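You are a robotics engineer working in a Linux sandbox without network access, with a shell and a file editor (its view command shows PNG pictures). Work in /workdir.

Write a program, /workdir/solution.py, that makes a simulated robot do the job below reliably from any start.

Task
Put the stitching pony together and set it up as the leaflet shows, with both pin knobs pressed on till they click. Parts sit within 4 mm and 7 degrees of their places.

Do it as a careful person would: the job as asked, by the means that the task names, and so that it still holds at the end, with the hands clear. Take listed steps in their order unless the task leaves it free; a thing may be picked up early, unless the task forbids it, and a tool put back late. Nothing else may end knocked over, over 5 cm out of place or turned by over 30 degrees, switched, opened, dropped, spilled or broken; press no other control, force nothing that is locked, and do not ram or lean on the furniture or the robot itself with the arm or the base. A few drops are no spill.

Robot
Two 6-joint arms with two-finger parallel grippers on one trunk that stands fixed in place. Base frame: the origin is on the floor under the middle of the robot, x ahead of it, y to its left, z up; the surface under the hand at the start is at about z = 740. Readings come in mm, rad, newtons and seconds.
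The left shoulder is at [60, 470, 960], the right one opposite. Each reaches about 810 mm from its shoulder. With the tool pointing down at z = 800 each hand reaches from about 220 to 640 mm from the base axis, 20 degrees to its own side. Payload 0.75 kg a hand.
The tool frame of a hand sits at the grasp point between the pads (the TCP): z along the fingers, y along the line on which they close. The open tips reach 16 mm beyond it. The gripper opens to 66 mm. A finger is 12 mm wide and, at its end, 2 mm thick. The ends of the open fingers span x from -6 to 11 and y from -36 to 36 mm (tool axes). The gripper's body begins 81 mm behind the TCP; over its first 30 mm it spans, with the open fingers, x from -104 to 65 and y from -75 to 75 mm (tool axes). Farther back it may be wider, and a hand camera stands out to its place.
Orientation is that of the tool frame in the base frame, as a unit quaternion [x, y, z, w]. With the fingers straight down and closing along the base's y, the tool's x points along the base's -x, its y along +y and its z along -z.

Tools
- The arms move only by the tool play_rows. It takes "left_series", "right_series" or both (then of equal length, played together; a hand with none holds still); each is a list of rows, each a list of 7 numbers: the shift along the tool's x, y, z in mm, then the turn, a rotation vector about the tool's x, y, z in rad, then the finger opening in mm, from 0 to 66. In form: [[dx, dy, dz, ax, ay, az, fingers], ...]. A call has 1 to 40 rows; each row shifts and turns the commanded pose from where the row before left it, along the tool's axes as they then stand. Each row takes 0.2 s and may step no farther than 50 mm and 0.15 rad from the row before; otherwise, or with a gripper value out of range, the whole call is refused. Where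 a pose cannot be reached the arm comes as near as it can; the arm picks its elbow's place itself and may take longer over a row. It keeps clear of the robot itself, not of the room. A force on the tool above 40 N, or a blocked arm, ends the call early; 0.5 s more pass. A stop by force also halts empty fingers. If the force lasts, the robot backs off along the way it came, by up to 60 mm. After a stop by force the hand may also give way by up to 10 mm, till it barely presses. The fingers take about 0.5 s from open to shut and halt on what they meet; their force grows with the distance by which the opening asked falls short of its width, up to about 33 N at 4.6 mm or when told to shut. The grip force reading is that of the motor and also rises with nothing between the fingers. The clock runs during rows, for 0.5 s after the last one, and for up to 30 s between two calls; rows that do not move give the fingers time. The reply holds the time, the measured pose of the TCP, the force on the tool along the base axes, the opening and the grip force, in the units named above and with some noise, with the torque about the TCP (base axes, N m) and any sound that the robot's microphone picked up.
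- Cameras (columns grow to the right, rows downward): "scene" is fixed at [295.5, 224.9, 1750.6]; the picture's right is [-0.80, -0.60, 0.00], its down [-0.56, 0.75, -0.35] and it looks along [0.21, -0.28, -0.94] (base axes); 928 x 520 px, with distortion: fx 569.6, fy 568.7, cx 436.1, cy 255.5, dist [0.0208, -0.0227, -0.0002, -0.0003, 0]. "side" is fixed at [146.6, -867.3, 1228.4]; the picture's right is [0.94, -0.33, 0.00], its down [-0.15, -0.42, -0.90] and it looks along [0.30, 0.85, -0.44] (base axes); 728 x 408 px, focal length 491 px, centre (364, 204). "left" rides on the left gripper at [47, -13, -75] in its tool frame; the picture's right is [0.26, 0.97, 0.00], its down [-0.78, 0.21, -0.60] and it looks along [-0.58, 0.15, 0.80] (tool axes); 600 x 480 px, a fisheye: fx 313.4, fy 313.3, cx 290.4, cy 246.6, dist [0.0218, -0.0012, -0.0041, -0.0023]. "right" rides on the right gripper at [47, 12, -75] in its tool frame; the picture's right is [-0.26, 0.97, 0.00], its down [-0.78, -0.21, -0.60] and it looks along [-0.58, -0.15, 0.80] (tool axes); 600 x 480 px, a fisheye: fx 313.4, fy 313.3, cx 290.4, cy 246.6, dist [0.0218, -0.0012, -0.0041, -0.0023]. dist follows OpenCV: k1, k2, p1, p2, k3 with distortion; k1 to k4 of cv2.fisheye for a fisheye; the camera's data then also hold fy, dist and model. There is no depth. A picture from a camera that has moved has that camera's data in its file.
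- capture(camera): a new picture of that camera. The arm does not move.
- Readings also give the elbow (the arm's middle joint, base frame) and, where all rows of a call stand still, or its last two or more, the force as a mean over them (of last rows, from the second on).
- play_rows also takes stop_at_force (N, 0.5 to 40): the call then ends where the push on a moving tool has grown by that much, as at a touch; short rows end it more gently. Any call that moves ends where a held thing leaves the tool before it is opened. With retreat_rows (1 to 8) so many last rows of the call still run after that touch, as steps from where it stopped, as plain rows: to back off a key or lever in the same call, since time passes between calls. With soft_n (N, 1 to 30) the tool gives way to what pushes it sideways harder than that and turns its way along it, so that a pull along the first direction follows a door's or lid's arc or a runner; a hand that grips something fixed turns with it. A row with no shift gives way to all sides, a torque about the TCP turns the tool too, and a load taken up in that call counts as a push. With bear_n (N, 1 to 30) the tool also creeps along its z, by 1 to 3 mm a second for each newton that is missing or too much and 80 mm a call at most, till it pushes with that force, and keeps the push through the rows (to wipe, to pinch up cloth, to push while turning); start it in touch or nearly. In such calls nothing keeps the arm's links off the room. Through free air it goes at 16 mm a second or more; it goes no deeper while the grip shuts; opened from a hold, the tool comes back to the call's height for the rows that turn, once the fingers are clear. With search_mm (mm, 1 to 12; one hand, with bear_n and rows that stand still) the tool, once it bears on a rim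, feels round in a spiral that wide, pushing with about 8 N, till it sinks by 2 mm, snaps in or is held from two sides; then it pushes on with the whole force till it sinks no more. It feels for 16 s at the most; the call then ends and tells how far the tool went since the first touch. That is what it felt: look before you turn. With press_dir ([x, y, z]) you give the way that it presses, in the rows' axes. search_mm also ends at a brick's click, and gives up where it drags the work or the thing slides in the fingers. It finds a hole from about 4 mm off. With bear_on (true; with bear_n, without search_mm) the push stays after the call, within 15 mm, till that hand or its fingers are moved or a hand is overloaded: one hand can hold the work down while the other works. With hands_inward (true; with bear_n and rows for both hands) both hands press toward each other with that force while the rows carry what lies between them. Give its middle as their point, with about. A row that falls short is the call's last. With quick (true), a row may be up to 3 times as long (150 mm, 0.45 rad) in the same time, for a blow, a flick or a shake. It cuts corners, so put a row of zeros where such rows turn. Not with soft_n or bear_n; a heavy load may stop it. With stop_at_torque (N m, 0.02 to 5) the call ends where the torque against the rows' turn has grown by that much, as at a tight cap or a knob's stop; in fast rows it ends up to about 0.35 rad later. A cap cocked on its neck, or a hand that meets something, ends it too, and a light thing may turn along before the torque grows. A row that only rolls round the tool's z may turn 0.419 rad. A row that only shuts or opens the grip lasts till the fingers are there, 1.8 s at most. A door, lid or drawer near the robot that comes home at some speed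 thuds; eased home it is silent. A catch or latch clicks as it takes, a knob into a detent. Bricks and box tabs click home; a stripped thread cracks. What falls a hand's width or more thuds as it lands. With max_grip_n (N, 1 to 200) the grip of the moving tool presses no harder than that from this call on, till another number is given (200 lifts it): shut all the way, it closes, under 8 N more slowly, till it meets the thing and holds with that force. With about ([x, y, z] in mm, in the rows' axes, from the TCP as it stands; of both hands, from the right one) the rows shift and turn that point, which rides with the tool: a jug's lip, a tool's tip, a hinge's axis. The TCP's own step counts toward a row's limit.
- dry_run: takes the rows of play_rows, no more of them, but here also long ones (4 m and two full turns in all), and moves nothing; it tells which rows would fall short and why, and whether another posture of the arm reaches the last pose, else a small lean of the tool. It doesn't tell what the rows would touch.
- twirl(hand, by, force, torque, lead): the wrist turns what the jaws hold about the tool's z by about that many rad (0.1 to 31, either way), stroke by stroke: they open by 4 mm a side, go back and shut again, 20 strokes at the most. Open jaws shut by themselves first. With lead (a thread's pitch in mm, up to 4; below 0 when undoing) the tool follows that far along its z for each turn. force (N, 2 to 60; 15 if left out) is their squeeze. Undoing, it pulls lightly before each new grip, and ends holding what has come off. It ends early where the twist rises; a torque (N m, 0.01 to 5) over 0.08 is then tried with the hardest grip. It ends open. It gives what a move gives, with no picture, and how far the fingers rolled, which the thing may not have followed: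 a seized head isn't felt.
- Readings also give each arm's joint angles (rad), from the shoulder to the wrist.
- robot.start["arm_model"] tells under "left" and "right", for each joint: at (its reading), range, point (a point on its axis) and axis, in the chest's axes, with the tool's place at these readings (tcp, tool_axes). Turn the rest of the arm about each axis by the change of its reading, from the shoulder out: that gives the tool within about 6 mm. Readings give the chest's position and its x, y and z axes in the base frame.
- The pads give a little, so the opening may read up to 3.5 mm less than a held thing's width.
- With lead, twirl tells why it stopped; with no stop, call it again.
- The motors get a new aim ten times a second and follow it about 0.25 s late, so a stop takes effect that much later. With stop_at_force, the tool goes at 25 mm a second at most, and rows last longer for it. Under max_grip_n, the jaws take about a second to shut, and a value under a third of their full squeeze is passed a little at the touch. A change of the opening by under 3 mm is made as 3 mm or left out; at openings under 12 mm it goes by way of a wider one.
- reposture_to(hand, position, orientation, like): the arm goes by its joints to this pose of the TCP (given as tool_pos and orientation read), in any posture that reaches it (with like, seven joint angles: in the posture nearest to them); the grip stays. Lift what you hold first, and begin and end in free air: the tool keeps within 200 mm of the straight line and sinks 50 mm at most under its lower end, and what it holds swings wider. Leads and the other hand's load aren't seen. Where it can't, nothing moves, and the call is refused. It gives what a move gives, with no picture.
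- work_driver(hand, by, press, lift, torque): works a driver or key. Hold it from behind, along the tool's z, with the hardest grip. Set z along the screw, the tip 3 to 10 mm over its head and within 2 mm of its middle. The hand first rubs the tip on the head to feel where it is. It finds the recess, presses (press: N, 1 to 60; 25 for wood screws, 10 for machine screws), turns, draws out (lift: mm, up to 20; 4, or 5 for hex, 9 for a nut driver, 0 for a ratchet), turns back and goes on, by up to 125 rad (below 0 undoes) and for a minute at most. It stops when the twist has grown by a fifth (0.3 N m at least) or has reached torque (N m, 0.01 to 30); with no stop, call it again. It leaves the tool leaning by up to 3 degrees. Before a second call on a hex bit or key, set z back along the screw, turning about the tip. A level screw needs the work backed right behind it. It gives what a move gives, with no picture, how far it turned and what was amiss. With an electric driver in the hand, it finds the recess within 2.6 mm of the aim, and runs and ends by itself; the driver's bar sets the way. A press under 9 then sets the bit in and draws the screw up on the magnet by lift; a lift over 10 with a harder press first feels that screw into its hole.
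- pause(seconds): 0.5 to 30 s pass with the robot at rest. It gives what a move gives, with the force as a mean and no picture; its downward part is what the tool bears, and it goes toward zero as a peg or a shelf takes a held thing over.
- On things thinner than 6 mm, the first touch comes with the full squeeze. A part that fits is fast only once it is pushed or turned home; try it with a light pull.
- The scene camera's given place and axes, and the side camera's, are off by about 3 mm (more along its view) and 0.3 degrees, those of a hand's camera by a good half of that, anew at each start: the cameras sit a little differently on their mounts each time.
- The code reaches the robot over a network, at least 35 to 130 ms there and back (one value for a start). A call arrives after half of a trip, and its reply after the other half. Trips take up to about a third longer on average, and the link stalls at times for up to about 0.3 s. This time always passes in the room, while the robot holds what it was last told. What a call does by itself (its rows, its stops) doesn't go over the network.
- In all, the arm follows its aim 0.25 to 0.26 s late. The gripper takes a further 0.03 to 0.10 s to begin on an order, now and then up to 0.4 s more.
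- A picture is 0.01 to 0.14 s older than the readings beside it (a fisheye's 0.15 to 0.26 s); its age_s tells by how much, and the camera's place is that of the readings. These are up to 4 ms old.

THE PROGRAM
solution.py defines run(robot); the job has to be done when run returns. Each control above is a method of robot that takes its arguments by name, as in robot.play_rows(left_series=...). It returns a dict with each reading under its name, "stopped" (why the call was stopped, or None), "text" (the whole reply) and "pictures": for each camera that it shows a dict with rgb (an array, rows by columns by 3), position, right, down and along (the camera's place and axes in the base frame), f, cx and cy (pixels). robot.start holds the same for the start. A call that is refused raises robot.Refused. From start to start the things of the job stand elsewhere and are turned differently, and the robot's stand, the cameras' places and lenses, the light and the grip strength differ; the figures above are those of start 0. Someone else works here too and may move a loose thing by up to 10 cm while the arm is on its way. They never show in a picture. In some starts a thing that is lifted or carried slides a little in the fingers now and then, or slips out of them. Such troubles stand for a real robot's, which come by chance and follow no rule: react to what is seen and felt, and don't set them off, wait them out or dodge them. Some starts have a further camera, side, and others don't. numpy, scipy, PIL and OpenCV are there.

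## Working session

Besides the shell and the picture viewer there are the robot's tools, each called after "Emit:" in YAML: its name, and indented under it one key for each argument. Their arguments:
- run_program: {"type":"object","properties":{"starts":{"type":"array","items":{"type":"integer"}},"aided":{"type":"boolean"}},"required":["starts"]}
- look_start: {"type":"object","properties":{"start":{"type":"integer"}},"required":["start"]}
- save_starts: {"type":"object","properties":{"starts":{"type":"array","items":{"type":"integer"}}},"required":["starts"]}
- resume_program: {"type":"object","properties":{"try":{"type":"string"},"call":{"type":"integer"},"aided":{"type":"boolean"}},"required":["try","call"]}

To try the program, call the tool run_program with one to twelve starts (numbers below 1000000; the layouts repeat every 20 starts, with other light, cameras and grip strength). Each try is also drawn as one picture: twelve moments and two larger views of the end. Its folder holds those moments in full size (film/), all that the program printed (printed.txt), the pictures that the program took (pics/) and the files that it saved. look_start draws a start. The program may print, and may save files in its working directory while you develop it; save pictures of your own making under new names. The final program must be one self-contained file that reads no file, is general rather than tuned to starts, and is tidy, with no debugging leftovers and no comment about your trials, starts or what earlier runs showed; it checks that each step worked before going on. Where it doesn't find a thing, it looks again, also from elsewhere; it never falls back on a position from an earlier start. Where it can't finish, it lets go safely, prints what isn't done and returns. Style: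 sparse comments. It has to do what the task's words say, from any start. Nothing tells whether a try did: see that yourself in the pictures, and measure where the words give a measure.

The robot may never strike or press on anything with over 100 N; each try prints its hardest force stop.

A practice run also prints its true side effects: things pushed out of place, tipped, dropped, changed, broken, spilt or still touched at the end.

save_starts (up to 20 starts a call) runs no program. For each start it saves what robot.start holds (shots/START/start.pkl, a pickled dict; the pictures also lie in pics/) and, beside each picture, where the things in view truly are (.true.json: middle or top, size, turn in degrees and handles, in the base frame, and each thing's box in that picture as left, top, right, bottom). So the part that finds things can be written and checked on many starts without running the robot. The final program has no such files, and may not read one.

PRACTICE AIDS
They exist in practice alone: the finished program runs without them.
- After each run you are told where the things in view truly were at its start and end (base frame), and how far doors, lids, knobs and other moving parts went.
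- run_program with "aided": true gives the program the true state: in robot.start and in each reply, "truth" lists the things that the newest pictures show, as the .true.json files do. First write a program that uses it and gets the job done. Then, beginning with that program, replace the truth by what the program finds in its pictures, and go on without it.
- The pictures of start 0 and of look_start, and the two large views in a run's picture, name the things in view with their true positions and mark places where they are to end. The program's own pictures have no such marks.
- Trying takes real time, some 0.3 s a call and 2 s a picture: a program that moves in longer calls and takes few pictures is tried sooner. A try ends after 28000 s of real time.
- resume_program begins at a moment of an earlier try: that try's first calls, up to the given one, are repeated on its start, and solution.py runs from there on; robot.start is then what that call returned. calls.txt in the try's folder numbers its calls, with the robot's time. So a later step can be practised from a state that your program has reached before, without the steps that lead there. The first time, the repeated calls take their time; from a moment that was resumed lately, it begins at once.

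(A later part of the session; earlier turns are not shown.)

```bash
cd /workdir; cat src/f_world.py
```

```text
# ---------------------------------------------------------------- the estimate of the whole scene

class Frame:
    """A pose relative to a parent frame; its error is six entries of the world's covariance."""

    def __init__(self, world, T, parent=None, shift=0., turn=0.):
        self.world, self.T, self.parent = world, T, parent
        self.slot = slice(6 * len(world.frames), 6 * len(world.frames) + 6)
        world.frames.append(self)
        world.cov = np.pad(world.cov, (0, 6))
        self.forget(spread_of(pose(), shift, turn))

    @property
    def pose(self):
        return self.T if self.parent is None else self.parent.pose @ self.T

    def own_jacobian(self):
        return np.eye(6)

    def step(self, d):
        self.T = nudge(self.T, d)

    def jacobian(self, relative_to=None):
        J = np.zeros((6, len(self.world.cov))) if self.parent is None else adjoint(inv(self.T)) @ self.parent.jacobian()
        J[:, self.slot] = self.own_jacobian()
        if relative_to is not None:
            J -= adjoint(inv(self.pose) @ relative_to.pose) @ relative_to.jacobian()
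        return J

    def doubt(self, relative_to=None):
        J = self.jacobian(relative_to)
        return J @ self.world.cov @ J.T + 1e-10 * np.eye(6)

    def forget(self, cov):
        self.world.cov[self.slot], self.world.cov[:, self.slot] = 0, 0
        self.world.cov[self.slot, self.slot] = cov

    def loosen(self, cov):
        self.world.cov[self.slot, self.slot] += cov

    def attach(self, parent, S=np.eye(4)):
        """Changes its parent, and moves its own axes by S, without moving it."""
        A = np.eye(len(self.world.cov))
        A[self.slot] = adjoint(inv(S)) @ self.jacobian(parent)
        self.T, self.parent = (self.pose if parent is None else inv(parent.pose) @ self.pose) @ S, parent
        self.world.cov = A @ self.world.cov @ A.T


class Joints(Frame):
    """The tool as the joints give it; its error lies in the joints' zeros."""

    def __init__(self, world, shoulder):
        self.q, self.zeros = np.zeros(6), np.zeros(6)
        super().__init__(world, pose(), shoulder)

    def own_jacobian(self):
        return tool_jacobian(self.q + self.zeros)

    def step(self, d):
        self.zeros = self.zeros + d
        self.T = links(self.q + self.zeros)[2]


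class Limb:
    """Where one arm and its camera truly are."""

    def __init__(self, world, hand, shoulder):
        self.hand, self.width, self.origin = hand, OPEN, shoulder
        self.shoulder = Frame(world, pose(shoulder))
        self.joints = Joints(world, self.shoulder)
        self.tool = Frame(world, pose(), self.joints)
        self.camera = Frame(world, camera_mount(hand), self.tool, (1.2, 1.2, 2.4), .14)
        self.forget()

    def forget(self):
        self.shoulder.T = pose(self.origin)
        self.shoulder.forget(spread_of(pose(), (4, 4, 1.5), (.4, .4, .05)))
        self.joints.forget(np.diag((np.array([1, .8, .8, 2.5, 2, 2.5]) * DEG) ** 2))

    def read(self, q, width):
        moved = np.abs(q - self.joints.q).max()
        self.joints.q, self.width = q, width
        self.joints.step(np.zeros(6))
        if moved > .12:
            self.tool.T = pose()
            self.tool.forget(spread_of(pose(), .3, .08))
            self.joints.loosen(np.eye(6) * (.004 * DEG) ** 2)
        else:
            self.tool.loosen(spread_of(pose(), .03 + 1.5 * moved, .01 + .4 * moved))

    def posture(self, T):
        """The joint readings at which the tool truly stands at T."""
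        return posture(inv(self.shoulder.T) @ T) - self.joints.zeros

    def tool_at(self, q):
        return self.shoulder.T @ links(q + self.joints.zeros)[2]

    def gazes(self, target, eyes, rolls):
        """Tool poses, by eye and roll, that show the target in the clear upper middle of the hand's picture."""
        mount = self.camera.T
        gaze = turn_onto(mount[:3, :3] @ unit([0, -.3, 1]), EZ)
        way = unit(target - np.atleast_2d(eyes))
        facing = spin(2, np.arctan2(way[:, 1], way[:, 0])) @ spin(1, np.arccos(way[:, 2]))
        R = facing[:, None] @ spin(2, rolls) @ gaze
        return poses(np.atleast_2d(eyes)[:, None] - R @ mount[:3, 3], R)

    def solids(self, own_camera=False, q=None):
        tool = self.tool.pose if q is None else self.tool_at(q)
        fingers = [(FINGER_SHADOWS[side], tool @ pose((0, side * self.width / 2, 0))) for side in (1, -1)]
        upper, fore, _ = links((self.joints.q if q is None else q) + self.joints.zeros)
        rest = [(PALM, tool), (FORE_LINK, self.shoulder.T @ fore), (UPPER_LINK, self.shoulder.T @ upper)]
        return fingers if own_camera else fingers + rest


class Thing(Frame):
    def __init__(self, world, kind):
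        super().__init__(world, pose())
        self.kind, self.shape, self.found, self.seat = kind, kind.shape, False, None
        self.merit, self.upset, self.doubted, self.searches, self.shunned = 0., False, False, 0, []
        self.nudged = 0

    @property
    def middle(self):
        return apply(self.pose, self.shape.middle)

    def put(self, T, parent=None, shift=4., turn=5.):
        """Sets it down at T, relative to the parent; flat on the table, it can only slide and spin."""
        self.T, self.parent, self.found = T, parent, True
        rest = resting(self.kind, T) if parent is None else None
        if rest is None:
            self.forget(spread_of(T, shift, turn, self.shape.middle))
        else:
            self.T = rest
            self.forget(spread_of(rest, (shift, shift, .3), (.2, .2, turn), self.shape.middle))

    def unseat(self):
        if self.seat:
            self.seat.thing, self.seat.clicked, self.seat = None, self.kind is not KNOB, None
        self.attach(None)

    def lose(self):
        self.unseat()
        self.found, self.upset, self.searches, self.shunned = False, True, 0, []

    def mishaps(self):
        """Ever wider doubts, for what may have befallen it since it was last seen."""
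        T, middle = self.T, self.shape.middle
        if any(self.parent is limb.tool for limb in self.world.limbs.values()):
            return [spread_of(T, (d, .1, d), (.2 + d / 5, 3 * d, .2 + d / 5), apply(inv(T), PAD)) for d in (.4, 3, 8)]
        if self.seat:
            return [spread_of(T, d / 6 + d * np.abs(self.seat.out), d / 3, middle) for d in (.2, 4, 14)]
        free = float(resting(self.kind, self.pose) is None)
        return [spread_of(T, np.array([1, 1, free]) * d, np.array([free, free, 1]) * d * 60 / self.shape.radius, middle)
                for d in (0, 3, 10)]


def resting(kind, T, height=3., tilt=3.5):
    """The pose flat on the table that is next to T, if there is one."""
    middle = kind.shape.middle
    ups = np.array([S[:3, :3] @ U[2, :3] for U in kind.rests for S in kind.alike])
    up = ups[(ups @ T[2, :3]).argmax()]
    if kind.turned and abs(up[2]) < .99:
        up = np.r_[unit(T[2, :2]) * norm(up[:2]), up[2]]
    R = turn_onto(T[:3, :3] @ up, EZ) @ T[:3, :3]
    flat = pose(apply(T, middle) - R @ middle, R)
    lift = TABLE - apply(flat, kind.shape.hull)[:, 2].min() + (kind.shape.lo[2] if up[2] > .99 else 0)
    return shifted(flat, EZ * lift) if abs(lift) < height and up @ T[2, :3] > np.cos(tilt * DEG) else None


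class Shot(View):
    """A picture together with the state of the robot when it was taken."""

    def __init__(self, world, name, picture):
        super().__init__(name, picture, world.greys.get(name))
        world.greys.setdefault(name, self.grey)
        if name not in world.cameras:
            world.cameras[name] = Frame(world, self.nominal, None, (3.5, 3.5, 6), .4)
        self.camera, self.world = world.cameras[name], world
        self.readings = {hand: (limb.joints.q, limb.width) for hand, limb in world.limbs.items()}
        self.refresh()

    def refresh(self):
        self.pose = self.camera.pose
        self.blockers = [solid for hand, limb in self.world.limbs.items() for solid in limb.solids(hand == self.name)]

    def backdrop(self):
        """Which pixels look past the table."""
        width, height = self.lens.size
        rays = self.lens.rays(grid(np.arange(1.5, height, 4), np.arange(1.5, width, 4), 0)[:, 1::-1]) @ self.pose[:3, :3].T
        spots = self.pose[:3, 3] + rays * (self.pose[2, 3] - TABLE) / np.maximum(-rays[:, 2:], 1e-3)
        off = np.uint8(self.world.inset(spots) < 0).reshape(len(np.arange(1.5, height, 4)), -1)
        return cv2.resize(off, (width, height), interpolation=cv2.INTER_NEAREST) > 0

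    def bare(self, spots):
        """The chance that the bare table shows at these points; nan where they are out of view."""
        P = apply(inv(self.pose), spots)
        uv = self.lens.project(P)
        return np.where(self.lens.sees(uv) & (P[..., 2] > 10), self.chance(BENCH, uv) + self.chance(CREAM, uv), np.nan)


class World:
    def __init__(self, shoulders):
        self.frames, self.cov, self.greys, self.things = [], np.zeros((0, 0)), {}, []
        self.edge = np.array([200., 0.])
        self.limbs = {hand: Limb(self, hand, shoulders[hand]) for hand in HANDS}
        self.cameras = {hand: limb.camera for hand, limb in self.limbs.items()}

    def add(self, kind):
        self.things.append(Thing(self, kind))
        return self.things[-1]

    def inset(self, P):
        """How far points lie within the part of the table that is in use."""
        x, y = P[..., 0], P[..., 1]
        return np.minimum(np.minimum(x - self.edge[0] - self.edge[1] * y, 1000 - x), 780 - np.abs(y))

    def bodies(self, without=()):
        return [(t.shape, t.pose) for t in self.things if t.found and t not in without]

    def correct(self, frame, reference, X, H, g=np.zeros(6)):
        """Takes in that the frame was measured at X from the reference, with information H and gradient g there."""
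        taken = np.zeros(len(self.cov))
        for _ in range(3):
            J = frame.jacobian(reference)
            gain = self.cov @ J.T @ np.linalg.inv(np.eye(6) + H @ J @ self.cov @ J.T)
            now = frame.pose if reference is None else inv(reference.pose) @ frame.pose
            change = gain @ (g + H @ (between(now, X) + J @ taken)) - taken
            taken += change
            for f in self.frames:
                f.step(change[f.slot])
            if np.abs(change).max() < .2:
                break
        self.cov -= gain @ H @ J @ self.cov
        self.cov = (self.cov + self.cov.T) / 2

    def recall(self, readings):
        for hand, (q, width) in readings.items():
            self.limbs[hand].read(q, width)

    def haze(self, shot, thing, cov):
        """How far (px) the thing may be from where it is expected in the shot; None if it is out of view."""
        X = inv(shot.pose) @ thing.pose
        P = thing.shape.face[:60]
        P = P[shot.lens.sees(shot.lens.project(apply(X, P)))]
        if len(P) < 6:
            return None
        rays = P[::6] - inv(X)[:3, 3]
        levers, sight = np.array([np.c_[np.eye(3), -skew(p)] for p in P[::6]]), unit(rays)[:, :, None]
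        levers -= sight * (sight.transpose(0, 2, 1) @ levers)
        return np.sqrt(np.einsum('nij,jk,nik->n', levers, cov, levers).max()) * shot.lens.f[0] / norm(rays).mean()

    def match_colours(self, shot, thing, cov, haze):
        T, shape = thing.pose, thing.shape
        evidence, stiffness = Evidence(shot, thing.kind, self.bodies([thing]), 1 + haze / 25), np.linalg.inv(cov)

        def score(Ts):
            D = inv(T) @ Ts
            d = np.c_[D[:, :3, 3], Rotation.from_matrix(D[:, :3, :3]).as_rotvec()]
            return evidence.score(Ts, 500) - shape.area / 1500 * ((d @ stiffness) * d).sum(1)
        trials = scatter(np.tile(T, (300, 1, 1)), cov, 1.2)
        return climb(score, trials[np.argsort(-score(trials))[:3]], lambda Ts, s: scatter(Ts, cov, .8 * s), 12)[0][0]

    def measure(self, shot, thing, extra=0.):
        """Fits one thing in a shot, about where it may be; None if too little of it can be seen."""
        shot.refresh()
        T, cov = thing.pose, thing.doubt(shot.camera) + extra
        haze, guess, reach = self.haze(shot, thing, cov), None, 2 * cov
        if haze is None:
            return None
        if haze > 9 and STEEL not in thing.kind.mats:
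            guess, size = self.match_colours(shot, thing, cov, haze), thing.shape.radius
            rough = spread_of(guess, 2.5 + size / 30, 1 + 200 / size, thing.shape.middle)
            reach = np.linalg.inv(np.linalg.inv(rough) + np.linalg.inv(2 * cov))
        fit = Fit(thing.shape, T, cov, [shot], self.bodies([thing]), guess, reach)
        if fit.points < 8:
            return None
        d = between(T, fit.T)
        fit.surprise = np.sqrt(d @ np.linalg.solve(cov, d))
        return fit

    def track(self, shot, thing, doubts=(0.,), enough=.55):
        """Follows a thing in a shot, with the first of the doubts that explains it well; gives the fit or None."""
        best = None
        for k, extra in enumerate(doubts):
            fit = self.measure(shot, thing, extra)
            if fit is None:
                break
            fit.extra, fit.level = extra, k
            fit.good = fit.share > enough + .06 * k and fit.hits > 6 + k * thing.shape.radius / 3 and fit.surprise < 5.5
            if best is None or fit.good and fit.share > best.share + .1 * (best.surprise < 5.5):
                best = fit
            if best.good and best.share > .74:
                break
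        if best and best.good:
            thing.loosen(best.extra)
            self.correct(thing, shot.camera, inv(shot.pose) @ best.T, best.H, best.g)
            shot.refresh()
        return best

    def presence(self, shot, thing):
        """How well the pixels at which a thing should show have its colour; nan if it is mostly hidden."""
        bodies, eye = [(thing.shape, thing.pose)] + self.bodies([thing]), shot.pose[:3, 3]
        P = apply(thing.pose, thing.shape.face[:120] - 1.5 * thing.shape.face_normal[:120])
        uv = shot.lens.project(apply(inv(shot.pose), P))
        _, who, mat = cast(bodies + shot.blockers, eye, unit(P - eye))
        own = (who == 0) & (mat != CREAM) & (mat != STEEL) & shot.lens.sees(uv)
        return shot.chance(mat[own], uv[own]).mean() if own.mean() > .33 else np.nan

    def fit_fingers(self, shot):
        """Finds how the camera sits on the hand from the open fingers in its picture."""
        limb = self.limbs[shot.name]
        blades = Shape(*[Piece(FINGERS[s].pieces[0].verts + (0, s * limb.width / 2, 0), BLACK) for s in (1, -1)])
        blades.rank[blades.points[:, 2] < -28] = np.inf
        shot.refresh()
        shot.blockers = []
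        fit = Fit(blades, limb.tool.pose, limb.tool.doubt(limb.camera), [shot], [])
        if fit.share > .4:
            self.correct(limb.tool, limb.camera, inv(shot.pose) @ fit.T, fit.H, fit.g)
        shot.refresh()
        return fit
```

```bash
cd /workdir; cat src/g_find.py src/h_arm.py
```

```text
# ---------------------------------------------------------------- finding things

FIELD_LO, FIELD_HI = np.array([215., -640.]), np.array([900., 680.])
CUBE_TURNS = Rotation.create_group('O').as_matrix()


def distinct(kind, Ts, count, gap, turn=np.inf):
    """The numbers of the first poses that differ from all before them."""
    middles, keep = Ts[:, :3, :3] @ kind.shape.middle + Ts[:, :3, 3], []
    for k in range(len(Ts)):
        near = [j for j in keep if norm(middles[j] - middles[k]) < gap]
        if all(turn < 4 and kind.apart(Ts[j], Ts[k])[1] > turn for j in near):
            keep.append(k)
            if len(keep) == count:
                break
    return keep


class Search:
    """Looks for one more thing of a kind in some shots."""

    def __init__(self, kind, shots, others, upright=1.):
        self.kind, self.shape, self.shots, self.others, self.upright = kind, kind.shape, shots, others, upright
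        self.evidence = [Evidence(shot, kind, others) for shot in shots]
        self.corners = self.shape.hull[::1 + len(self.shape.hull) // 40]
        self.count = int(np.clip(self.shape.area / 90, 130, 700))

    def score(self, Ts, count, evidence=None):
        evidence = evidence or self.evidence
        sunk = TABLE - (Ts[:, 2, :3] @ self.corners.T).min(1) - Ts[:, 2, 3]
        return sum(e.score(Ts, count) for e in evidence) - np.maximum(sunk - 1, 0) * self.shape.area * len(evidence) / 100

    def showing(self, T, count):
        """The evidence of those shots that show most of a thing at T."""
        marks = np.array([e.worth(T) for e in self.evidence])
        return [self.evidence[k] for k in np.argsort(-marks)[:count] if marks[k] > 0]

    def guesses(self, flat, near=None, reach=np.inf, count=10):
        shape, size = self.shape, self.shape.radius
        step = np.clip(size / 8, 4, 14)
        rests = self.kind.rests[:1] if self.kind.fixture else self.kind.rests
        levels = np.unique([np.round(apply(T, shape.centre)[2] / 8) * 8 for T in rests]) if flat else [15, 35, 60, 90]
        lo, hi = (FIELD_LO, FIELD_HI) if near is None else (near[:2] - reach, near[:2] + reach)
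        spots = grid(np.arange(lo[0], hi[0], step), np.arange(lo[1], hi[1], step), TABLE + np.array(levels))
        votes = sum(e.votes(spots) for e in self.evidence)
        cell = np.unique((spots[:, :2] // max(size, 25)), axis=0, return_inverse=True)[1].ravel()
        weight = np.maximum(votes - .2, 0) ** 3
        weight /= np.bincount(cell, weight)[cell] ** .6 + 1e-9
        if not weight.any():
            return np.zeros((0, 4, 4))
        n = 1500 if flat else 2500
        spots = spots[RNG.choice(len(spots), n, p=weight / weight.sum())]
        if flat:
            Ts = poses(0, spin(2, RNG.uniform(0, 2 * np.pi, n))) @ np.array(rests)[RNG.integers(len(rests), size=n)]
        else:
            Ts = poses(0, Rotation.from_quat(RNG.normal(size=(n, 4))).as_matrix())
        anchor = (shape.face[RNG.integers(len(shape.face), size=n)] + shape.centre) / 2
        shift = spots - (Ts[:, :3, :3] @ anchor[:, :, None])[..., 0] - Ts[:, :3, 3]
        Ts[:, :3, 3] += np.c_[shift[:, :2], np.full(n, TABLE)] if flat else shift
        Ts = Ts[np.argsort(-self.score(Ts, self.count // 3))[:500]]
        return Ts[distinct(self.kind, Ts, count, max(size * .7, 20), np.inf if flat else 1.)]

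    def improve(self, Ts, flat, scale=1., evidence=None):
        shift, turn = np.array([1, 1, not flat]) * self.shape.radius / 5, np.array([not flat, not flat, 1.5]) * .25
        return climb(lambda Us: self.score(Us, self.count, evidence), Ts,
                     lambda Us, s: shake(Us, self.shape.middle, shift, turn, s * scale), 8, 12)

    def lookalikes(self, T):
        """T, and T turned in the ways that leave its outline much the same."""
        size = self.shape.hi - self.shape.lo
        Ts = np.array([T] + [T @ self.kind.about_middle(R) for R in CUBE_TURNS
                             if (np.abs(R) @ size)[size.argmax()] > .55 * size.max()])
        Ts = Ts[distinct(self.kind, Ts, 24, 1e3, .5)]
        return Ts[Ts[:, 2, 2] > .9] if self.kind.fixture else Ts

    def settle(self, T, views=4):
        """The best fit among the poses that look like T, flat on the table or not."""
        evidence = self.showing(T, views)
        if not evidence:
            return None
        shots, middle = [e.shot for e in evidence], self.shape.middle
        Ts = self.lookalikes(T)
        flat = np.array([U for U in (resting(self.kind, U, 25, 25) for U in Ts) if U is not None])
        options = list(zip(*self.improve(flat, True, .4, evidence))) if len(flat) else []
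        if self.kind.leans or not len(flat):
            options += [(U, mark * .97) for U, mark in zip(*self.improve(Ts, False, .4, evidence))]
        options.sort(key=lambda option: -option[1])
        best = None
        for U, mark in options[:8]:
            if mark < options[0][1] - .3 * abs(options[0][1]):
                break
            for _ in range(2):
                rest = resting(self.kind, U)
                U = U if rest is None else rest
                shift, turn = 2 + self.shape.radius / 30, 1 + 150 / self.shape.radius
                cov = spread_of(U, shift, turn, middle) if rest is None else spread_of(
                    U, (shift, shift, .4), (.3, .3, turn), middle)
                fit = Fit(self.shape, U, cov, shots, self.others)
                U = fit.T
                if rest is not None or resting(self.kind, U) is None:
                    break
            fit.mark = (fit.hits + .5 * fit.inner_hits - .4 * fit.points) * (.93 if rest is None else 1)
            fit.mark *= self.upright if U[2, 2] > .99 else 1
            if best is None or fit.mark > best.mark:
                best = fit
        inner, inner_area, outer, outer_area = sum(e.fill(best.T) for e in evidence)
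        best.contrast = inner / (inner_area + 1e-6) - outer / (outer_area + 1e-6)
        best.merit = best.share * min(best.contrast, 1) * min(best.points / 40, 1)
        return best

    def find(self, near=None, reach=np.inf, anyhow=False):
        """The best fit among the likeliest places, or None."""
        options, best = [], None
        for flat in (True, False) if self.kind.leans or anyhow else (True,):
            Ts = self.guesses(flat, near, reach)
            if len(Ts):
                options += zip(*self.improve(Ts, flat))
        Ts = np.array([T for T, mark in sorted(options, key=lambda option: -option[1]) if mark > 0]).reshape(-1, 4, 4)
        for T in Ts[distinct(self.kind, Ts, 6, self.shape.radius * .5)]:
            fit = self.settle(T)
            if fit and .25 < fit.merit < .7:
                fit = max(fit, self.settle(fit.T) or fit, key=lambda f: f.merit)
            if fit and (best is None or fit.merit > best.merit):
                best = fit
            if best and best.merit > .7:
                break
        return best


def find_leaflets(shots, others):
    """Poses of the leaflets that stand behind the work, from the pale border of their paper."""
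    t = np.linspace(.04, .96, 14)[:, None]
    low, high, half = np.array([0, 0, 3.]), np.array([147, 0, 263.]), EY * 210
    slope = unit(high - low)
    border = np.vstack([low + half * (2 * t - 1), high + half * (2 * t - 1), low + (high - low) * t + half,
                        low + (high - low) * t - half])
    inward = np.repeat([slope, -slope, -EY, EY], len(t), 0)
    spots = np.float32([border + 4 * inward, border - 5 * inward])
    weight = np.repeat([2, .5, 1, 1], len(t))

    def score(Ts, evidence):
        marks = 0
        for e in evidence:
            X = np.float32(inv(e.shot.pose) @ Ts)
            inside, outside = e.at(spots[:, None] @ X[:, :3, :3].transpose(0, 2, 1) + X[:, None, :3, 3])
            marks = marks + (np.minimum(inside, .6) - outside) * (inside * outside != 0) @ weight
        return marks

    coarse, fine = ([Evidence(shot, LEAFLET, others, blur) for shot in shots] for blur in (2., .8))
    places = grid(np.arange(600, 940, 9), np.arange(-1000, 1000, 30), np.arange(-24, 25, 4) * DEG)
    Ts = poses(places * [1, 1, 0] + EZ * TABLE, spin(2, places[:, 2]))
    Ts = Ts[np.argsort(-score(Ts, coarse[:3]))[:800]]
    Ts, marks = climb(lambda Us: score(Us, fine), Ts[distinct(LEAFLET, Ts, 40, 40)],
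                      lambda Us, s: shake(Us, low, np.array([8, 30, 0]), EZ * .05, s))
    found = []
    for k in distinct(LEAFLET, Ts, 3, 400):
        fit = Fit(LEAFLET.shape, Ts[k], spread_of(Ts[k], (3, 3, 1), (.2, .5, 1)), shots, others)
        fit.mark = marks[k]
        found.append(fit)
    return found


def find_table_edge(shots):
    """The table's front edge, as x at y = 0 and its slope."""
    lines, y = grid(np.arange(150, 420, 2), np.arange(-6, 7) * .01, 0), np.arange(-450, 450, 15.)
    spots = np.stack(np.broadcast_arrays(lines[:, :1] + lines[:, 1:2] * y, y, TABLE), -1)
    marks = sum(np.nan_to_num(shot.bare(spots + a * EX) - shot.bare(spots - a * EX)) for shot in shots for a in (4, 12, 30))
    return lines[marks.sum(1).argmax(), :2]


class Scene(World):
    """The world with the things of the job in it, and the means to find them."""

    def __init__(self, shoulders):
        super().__init__(shoulders)
        self.base, self.rack, self.tray = (self.add(kind) for kind in (BASE, RACK, TRAY))
        self.parts = [self.add(kind) for kind in (BAR, JAW, JAW, SPACER, COVER, COVER, BLUE_REEL, GOLD_REEL, NEEDLE_CASE,
                                                  WAX, WEDGE, WASHER, KNOB, KNOB, PIN, PIN)]
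        self.clutter, self.unsafe = np.zeros((0, 3)), np.zeros((0, 3))

    def revisit(self, shots):
        """Goes through earlier shots, each with the arms as they then stood."""
        now = {hand: (limb.joints.q, limb.width) for hand, limb in self.limbs.items()}
        for shot in shots:
            self.recall(shot.readings)
            shot.refresh()
            yield shot
        self.recall(now)

    def seek(self, thing, shots, near=None, reach=np.inf, anyhow=False, enough=.42):
        """Searches for a thing, and keeps the better of what it finds and what it had."""
        search = Search(thing.kind, shots, self.bodies([thing] + [t for t in self.things if t.parent is thing]), 1. if thing.upset else 1.25)
        fits = [search.settle(thing.pose, 6)] if thing.found else []
        if not fits or not fits[0] or fits[0].merit < .78:
            fits.append(search.find(near, reach, anyhow))
        best = max((fit for fit in fits if fit), key=lambda fit: fit.merit, default=None)
        thing.merit, thing.found = best.merit if best else 0., False
        if thing.merit > enough:
            thing.put(best.T, None, 2., 60 / thing.shape.radius + 1)
        return thing.found

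    def calibrate(self, shots):
        """Finds the base and the holders, and from them how the arms and cameras truly stand."""
        fixed, fixtures = [shot for shot in shots if shot.name not in HANDS], (self.base, self.rack, self.tray)
        self.edge = find_table_edge(fixed)
        if not any(self.seek(self.base, some, enough=.3) for some in [fixed, fixed] + [[shot] for shot in shots]):
            return False
        for shot in self.revisit(shots):
            if shot.name in HANDS:
                self.fit_fingers(shot)
        for turn in range(5):
            self.base.put(self.base.T, None, 8, 2.5)
            for limb in self.limbs.values():
                limb.forget()
            fits = [self.measure(shot, self.base) for shot in self.revisit(shots)]
            order = [shots[k] for k in np.argsort([-fit.hits * fit.share ** 6 if fit else 0 for fit in fits])]
            shares = {hand: [] for hand in self.cameras}
            for shot in self.revisit(order):
                fits = [self.track(shot, thing, enough=.68 if turn == 1 else .6) for thing in fixtures if thing.found]
                shares[shot.name] += [fits[0].share] if fits[0] else []
            if turn and all(np.median(shares[hand] or 0) > .78 - .03 * turn for hand in HANDS):
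                self.correct(self.base, None, self.base.pose, np.diag([1e2, 1e2, 0, 0, 0, 1e6]))
                return True
            self.edge = find_table_edge(list(self.revisit(shots)))
            for thing in fixtures:
                self.seek(thing, shots, enough=.3 if thing is self.base else .42)
        return False

    def chart(self, shots):
        shots = list(self.revisit(shots))
        fixed = [shot for shot in shots if shot.name not in HANDS]
        if not any(thing.kind is LEAFLET for thing in self.things):
            for fit in find_leaflets(fixed + shots[len(fixed) + 2::3], self.bodies()):
                if fit.share > .35 and fit.mark > 35:
                    self.add(LEAFLET).put(fit.T)
        coloured = [thing for thing in self.parts if thing.kind is not PIN and not thing.seat]
        for turn in range(3):
            for thing in coloured + [self.rack, self.tray] * (turn == 1):
                if not thing.found or turn == 1 and (thing.kind.leans or thing.merit < .7):
                    self.seek(thing, shots, anyhow=turn == 2, enough=.42 if turn else .55)
        for pin, hole in zip(self.parts[-2:], TRAY_PINS):
            if self.tray.found and not pin.found:
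                pin.put(hole, self.tray, .7, 1.5)
        self.map_clutter(shots)

    def map_clutter(self, shots):
        """Marks the spots of the table on which some other thing lies, and those not known to be bare."""
        spots = grid(np.arange(FIELD_LO[0], FIELD_HI[0], 6), np.arange(FIELD_LO[1], FIELD_HI[1], 6), TABLE + 4)
        views, bare, flat = np.zeros((3, len(spots)))
        for shot in shots:
            hidden = np.zeros(shot.bins.shape, np.uint8)
            for shape, T in self.bodies() + shot.blockers:
                silhouette(shot, shot.pose, shape, T, hidden, 1)
            P = apply(inv(shot.pose), spots)
            uv, chance = shot.lens.project(P), shot.bare(spots)
            seen = np.isfinite(chance)
            seen[seen] = cv2.dilate(hidden, np.ones((5, 5), np.uint8))[tuple(uv[seen, ::-1].astype(int).T)] == 0
            weight = seen * (300 / np.maximum(norm(P), 250))
            views, bare, flat = views + weight, bare + weight * np.nan_to_num(chance), flat + weight * shot.chance(GREEN, uv)
        self.unsafe = spots[bare < .3 * views]
        spots = spots[(bare + flat < .25 * views) & (views > .2) & (self.inset(spots) > 8)]
        self.clutter = spots[KDTree(spots).query_ball_point(spots, 13, return_length=True) > 5]
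# ---------------------------------------------------------------- moving the arms

class Trouble(Exception):
    """A step did not go as planned."""


def softness(q):
    """How far gravity draws each joint from its aim, and how far friction lets it trail."""
    _, fore, tool = links(q)
    outward = np.stack([np.cos(q[..., 0]), np.sin(q[..., 0]), 0 * q[..., 0]], -1)
    elbow, arm, hand = ((v * outward).sum(-1) for v in (fore[..., :3, 3], fore[..., :3, 2], tool[..., :3, 2]))
    shoulder_load, elbow_load = .0012 * elbow + .195 * arm + .035 * hand, .195 * arm + .035 * hand
    roll_load = .2 * np.cross(tool[..., :3, 2], fore[..., :3, 2])[..., 2]
    pitch_load = .2 * (fore[..., :3, :3] @ spin(2, q[..., 3]) @ spin(1, q[..., 4]))[..., 2, 0] * -1
    none = 0 * elbow
    sag = np.stack([none, 48 * shoulder_load, 40 * elbow_load, 50 * roll_load, 27 * pitch_load + 1.5, none], -1)
    drag = np.stack([none + 2.2, 4 + 25 * np.abs(shoulder_load), 4 + 20 * np.abs(elbow_load), none + 3, none + 3.3, none + 2.8], -1)
    return sag / 1000, drag / 1000


class Arm:
    def __init__(self, rig, hand):
        self.rig, self.hand, self.limb = rig, hand, rig.scene.limbs[hand]
        self.sign = np.array([-1, 1, 1, -1, 1, -1]) if hand == 'left' else np.ones(6)
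        self.opening, self.told, self.aim, self.held, self.hold, self.goal = OPEN, OPEN, None, None, 0., None
        self.pushing, self.way, self.learnt = None, np.zeros(6), np.zeros((2, 6))

    @property
    def q(self):
        return self.limb.joints.q

    @property
    def tool(self):
        return self.limb.tool.pose

    def read(self, reply):
        """The angle readings are coarse; the tool's position reading sharpens them."""
        q = np.delete(reply[self.hand + '_joint angles'], 2) * self.sign
        T = pose(reply[self.hand + '_tool_pos'] - self.limb.origin,
                 Rotation.from_quat(reply[self.hand + '_orientation']).as_matrix())
        weight = np.repeat([1 / .05, 1 / .0008], 3)
        A = tool_jacobian(q) * weight[:, None]
        q = q + np.linalg.solve(A.T @ A + np.eye(6) / .0006 ** 2, A.T @ (between(links(q)[2], T) * weight))
        self.limb.read(q, reply[self.hand + '_gripper_width'])
        self.force = np.array(reply[self.hand + '_contact_force'])

    def holds(self):
        return self.held and self.limb.width > self.hold * .6 - 1

    def lag(self, q, way):
        sag, drag = softness(q)
        return sag - way * drag + (1 - way) / 2 * self.learnt[0] + (1 + way) / 2 * self.learnt[1]

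    def learn(self, moved, rate):
        miss = self.q - self.aim - self.lag(self.q, self.way)
        for row, side in zip(self.learnt, (self.way < -.9, self.way > .9)):
            row[:] = np.clip(row + rate * miss * (moved & side), -.01, .01)

    def synchronise(self):
        """Makes the commanded pose a known one again."""
        self.aim, self.way = self.q - self.lag(self.q, 0.), np.zeros(6)
        T = links(self.aim)[2]
        try:
            self.rig.take(self.rig.robot.reposture_to(
                hand=self.hand, position=(T[:3, 3] + self.limb.origin).tolist(),
                orientation=Rotation.from_matrix(T[:3, :3]).as_quat().tolist(),
                like=np.insert(self.aim * self.sign, 2, 0).tolist()))
        except self.rig.robot.Refused:
            pass

    def play(self, aims, still=0):
        """One row for each of the aims, or more where they lie far apart."""
        fine = [self.aim] * (1 + (self.opening != self.told))
        self.told = self.opening
        for aim in aims:
            d = between(*links([fine[-1], aim])[2])
            fine += list(np.linspace(fine[-1], aim, int(max(norm(d[:3]) / 46, norm(d[3:]) / .14)) + 2)[1:])
        fine += fine[-1:] * still
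        for first in range(0, len(fine) - 1, 40):
            Ts = links(fine[first:first + 41])[2]
            rows = [[*between(A, B).tolist(), float(self.opening)] for A, B in zip(Ts, Ts[1:])]
            reply = self.rig.take(self.rig.robot.play_rows(**{self.hand + '_series': rows}))
            self.aim, self.rig.stirred = fine[first:first + 41][-1], still < 2
            if reply['stopped'] or 'out of reach' in reply['text']:
                self.synchronise()
                raise Trouble(reply['stopped'] or 'the %s arm was held back' % self.hand)

    def grip(self, opening):
        self.opening = opening
        self.play([], 1)
        self.rig.stirred = False

    def follow(self, postures, still=0):
        """Passes through the postures, aiming beyond each by what gravity and friction will take."""
        ways = []
        for step in np.diff([self.q, *postures], axis=0):
            self.way = np.clip(self.way + step / .002, -1, 1)
            ways.append(self.way)
        self.play(postures - self.lag(np.array(postures), np.array(ways)), still)

    def travel(self, corners, pace=1., still=2):
        """Along straight lines in joint space, easing in and out."""
        corners = np.array([self.q, *corners])
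        fine = np.vstack([np.linspace(a, b, 30, endpoint=False) for a, b in zip(corners, corners[1:])] + [corners[-1]])
        Ts = links(fine)[2]
        turn = np.arccos(np.clip(((Ts[1:, :3, :3] * Ts[:-1, :3, :3]).sum((1, 2)) - 1) / 2, -1, 1))
        effort = np.max([norm(np.diff(Ts[:, :3, 3], axis=0)) / 42, turn / .13, np.abs(np.diff(fine, axis=0)).max(1) / .2], 0)
        way = np.r_[0, np.cumsum(effort + 1e-9)] / pace
        count = int(np.ceil(way[-1] + 1.6))
        speed = np.minimum(np.minimum(np.arange(1, count + 1), np.arange(count, 0, -1) - .4) / 1.8, 1)
        marks = np.cumsum(speed) / speed.sum() * way[-1]
        self.follow(np.array([np.interp(marks, way, column) for column in fine.T]).T, still)
        self.learn(np.abs(corners[-1] - corners[-2]) > .03, .3)
        note('travel', self.hand, 'miss', (self.q - corners[-1]) * 1000)

    def posture(self, T):
        """The joints for a tool pose, by way of what the pictures have told about the arm as it stands."""
        return self.limb.posture(T @ inv(self.limb.tool.T))

    def glide(self, T, stride=8., still=0):
        """Moves the tool along a straight line."""
        d = between(self.tool, T)
        count = int(max(norm(d[:3]), 150 * norm(d[3:])) / stride) + 1
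        postures = np.array([self.posture(blend(self.tool, T, (k + 1) / count)) for k in range(count)])
        if slack(postures).min() < -.06 or np.abs(np.diff([self.q, *postures], axis=0)).max() > .5:
            raise Trouble('the %s arm does not reach' % self.hand)
        self.follow(postures, still)

    def press(self, T, point, force):
        """Leans with a force on what a point of the tool touches when the tool is at T."""
        q, f = self.posture(T), T[:3, :3].T @ force
        torque = tool_jacobian(q).T @ np.r_[f, np.cross(point, f)]
        self.way = np.clip(torque / 500, -1, 1)
        self.play(np.linspace(self.aim, q - self.lag(q, self.way) + COMPLIANCE * torque, 4)[1:], 1)

    def feel(self, way):
        """Feels round for the hole on whose rim the held part bears."""
        ahead = between(*links([self.q, self.posture(shifted(self.tool, 5 * way))])[2])[:3]
        self.rig.take(self.rig.robot.play_rows(**{self.hand + '_series': [[0.] * 6 + [float(self.opening)]] * 4},
                                               bear_n=2, search_mm=4, press_dir=unit(ahead).tolist()))
        self.synchronise()
        if not self.holds():
            raise Trouble('the part has slipped out')

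    def miss(self, T, point):
        """How far a point of the tool is from where it would be at T."""
        return apply(self.tool, point) - apply(T, point)

    def settle(self, T, point=TIP, within=.6, axis=None, tries=6):
        """Edges the tool to T until a point of it is there; along the axis, less care is needed."""
        for k in range(tries + 1):
            miss = self.miss(T, point)
            if axis is not None:
                miss = miss - .6 * axis * (axis @ miss)
            note('  settle', k, self.miss(T, point), angle(inv(T) @ self.tool) / DEG, (self.q - self.posture(T)) * 1000)
            if k == tries or norm(miss) < within + .06 * k and angle(inv(T) @ self.tool) < 1.2 * DEG:
                return norm(miss)
            q = self.posture(T)
            gap = q - self.q
            move = np.abs(gap) > np.where(gap * self.way > 0, .0005, [.0008, .0008, .001, .004, .002, .008])
            self.way = np.where(move, np.sign(gap), self.way)
            self.play([np.where(move, q - self.lag(q, self.way), self.aim)])
            self.learn(move, .6)


class Rig:
    """The robot, with the estimate of the scene that its readings and pictures feed."""

    def __init__(self, robot):
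        self.robot, start = robot, robot.start
        chest = np.round(start['chest position'])
        self.scene = Scene({hand: chest + start['arm_model'][hand]['point'][1] for hand in HANDS})
        self.arms = {hand: Arm(self, hand) for hand in HANDS}
        self.fixed_cameras = [name for name in start['pictures'] if name not in HANDS]
        self.clicked, self.stirred = False, False
        self.take(start)

    def take(self, reply):
        for arm in self.arms.values():
            arm.read(reply)
        self.clicked |= bool(re.search('heard:.*(snap|click)', reply.get('text') or ''))
        return reply

    def shoot(self, name):
        if self.stirred:
            self.stirred = False
            self.take(self.robot.pause(seconds=.5))
        return Shot(self.scene, name, self.robot.capture(camera=name)['pictures'][name])

    def other(self, arm):
        return self.arms[HANDS[arm.hand == HANDS[0]]]
```

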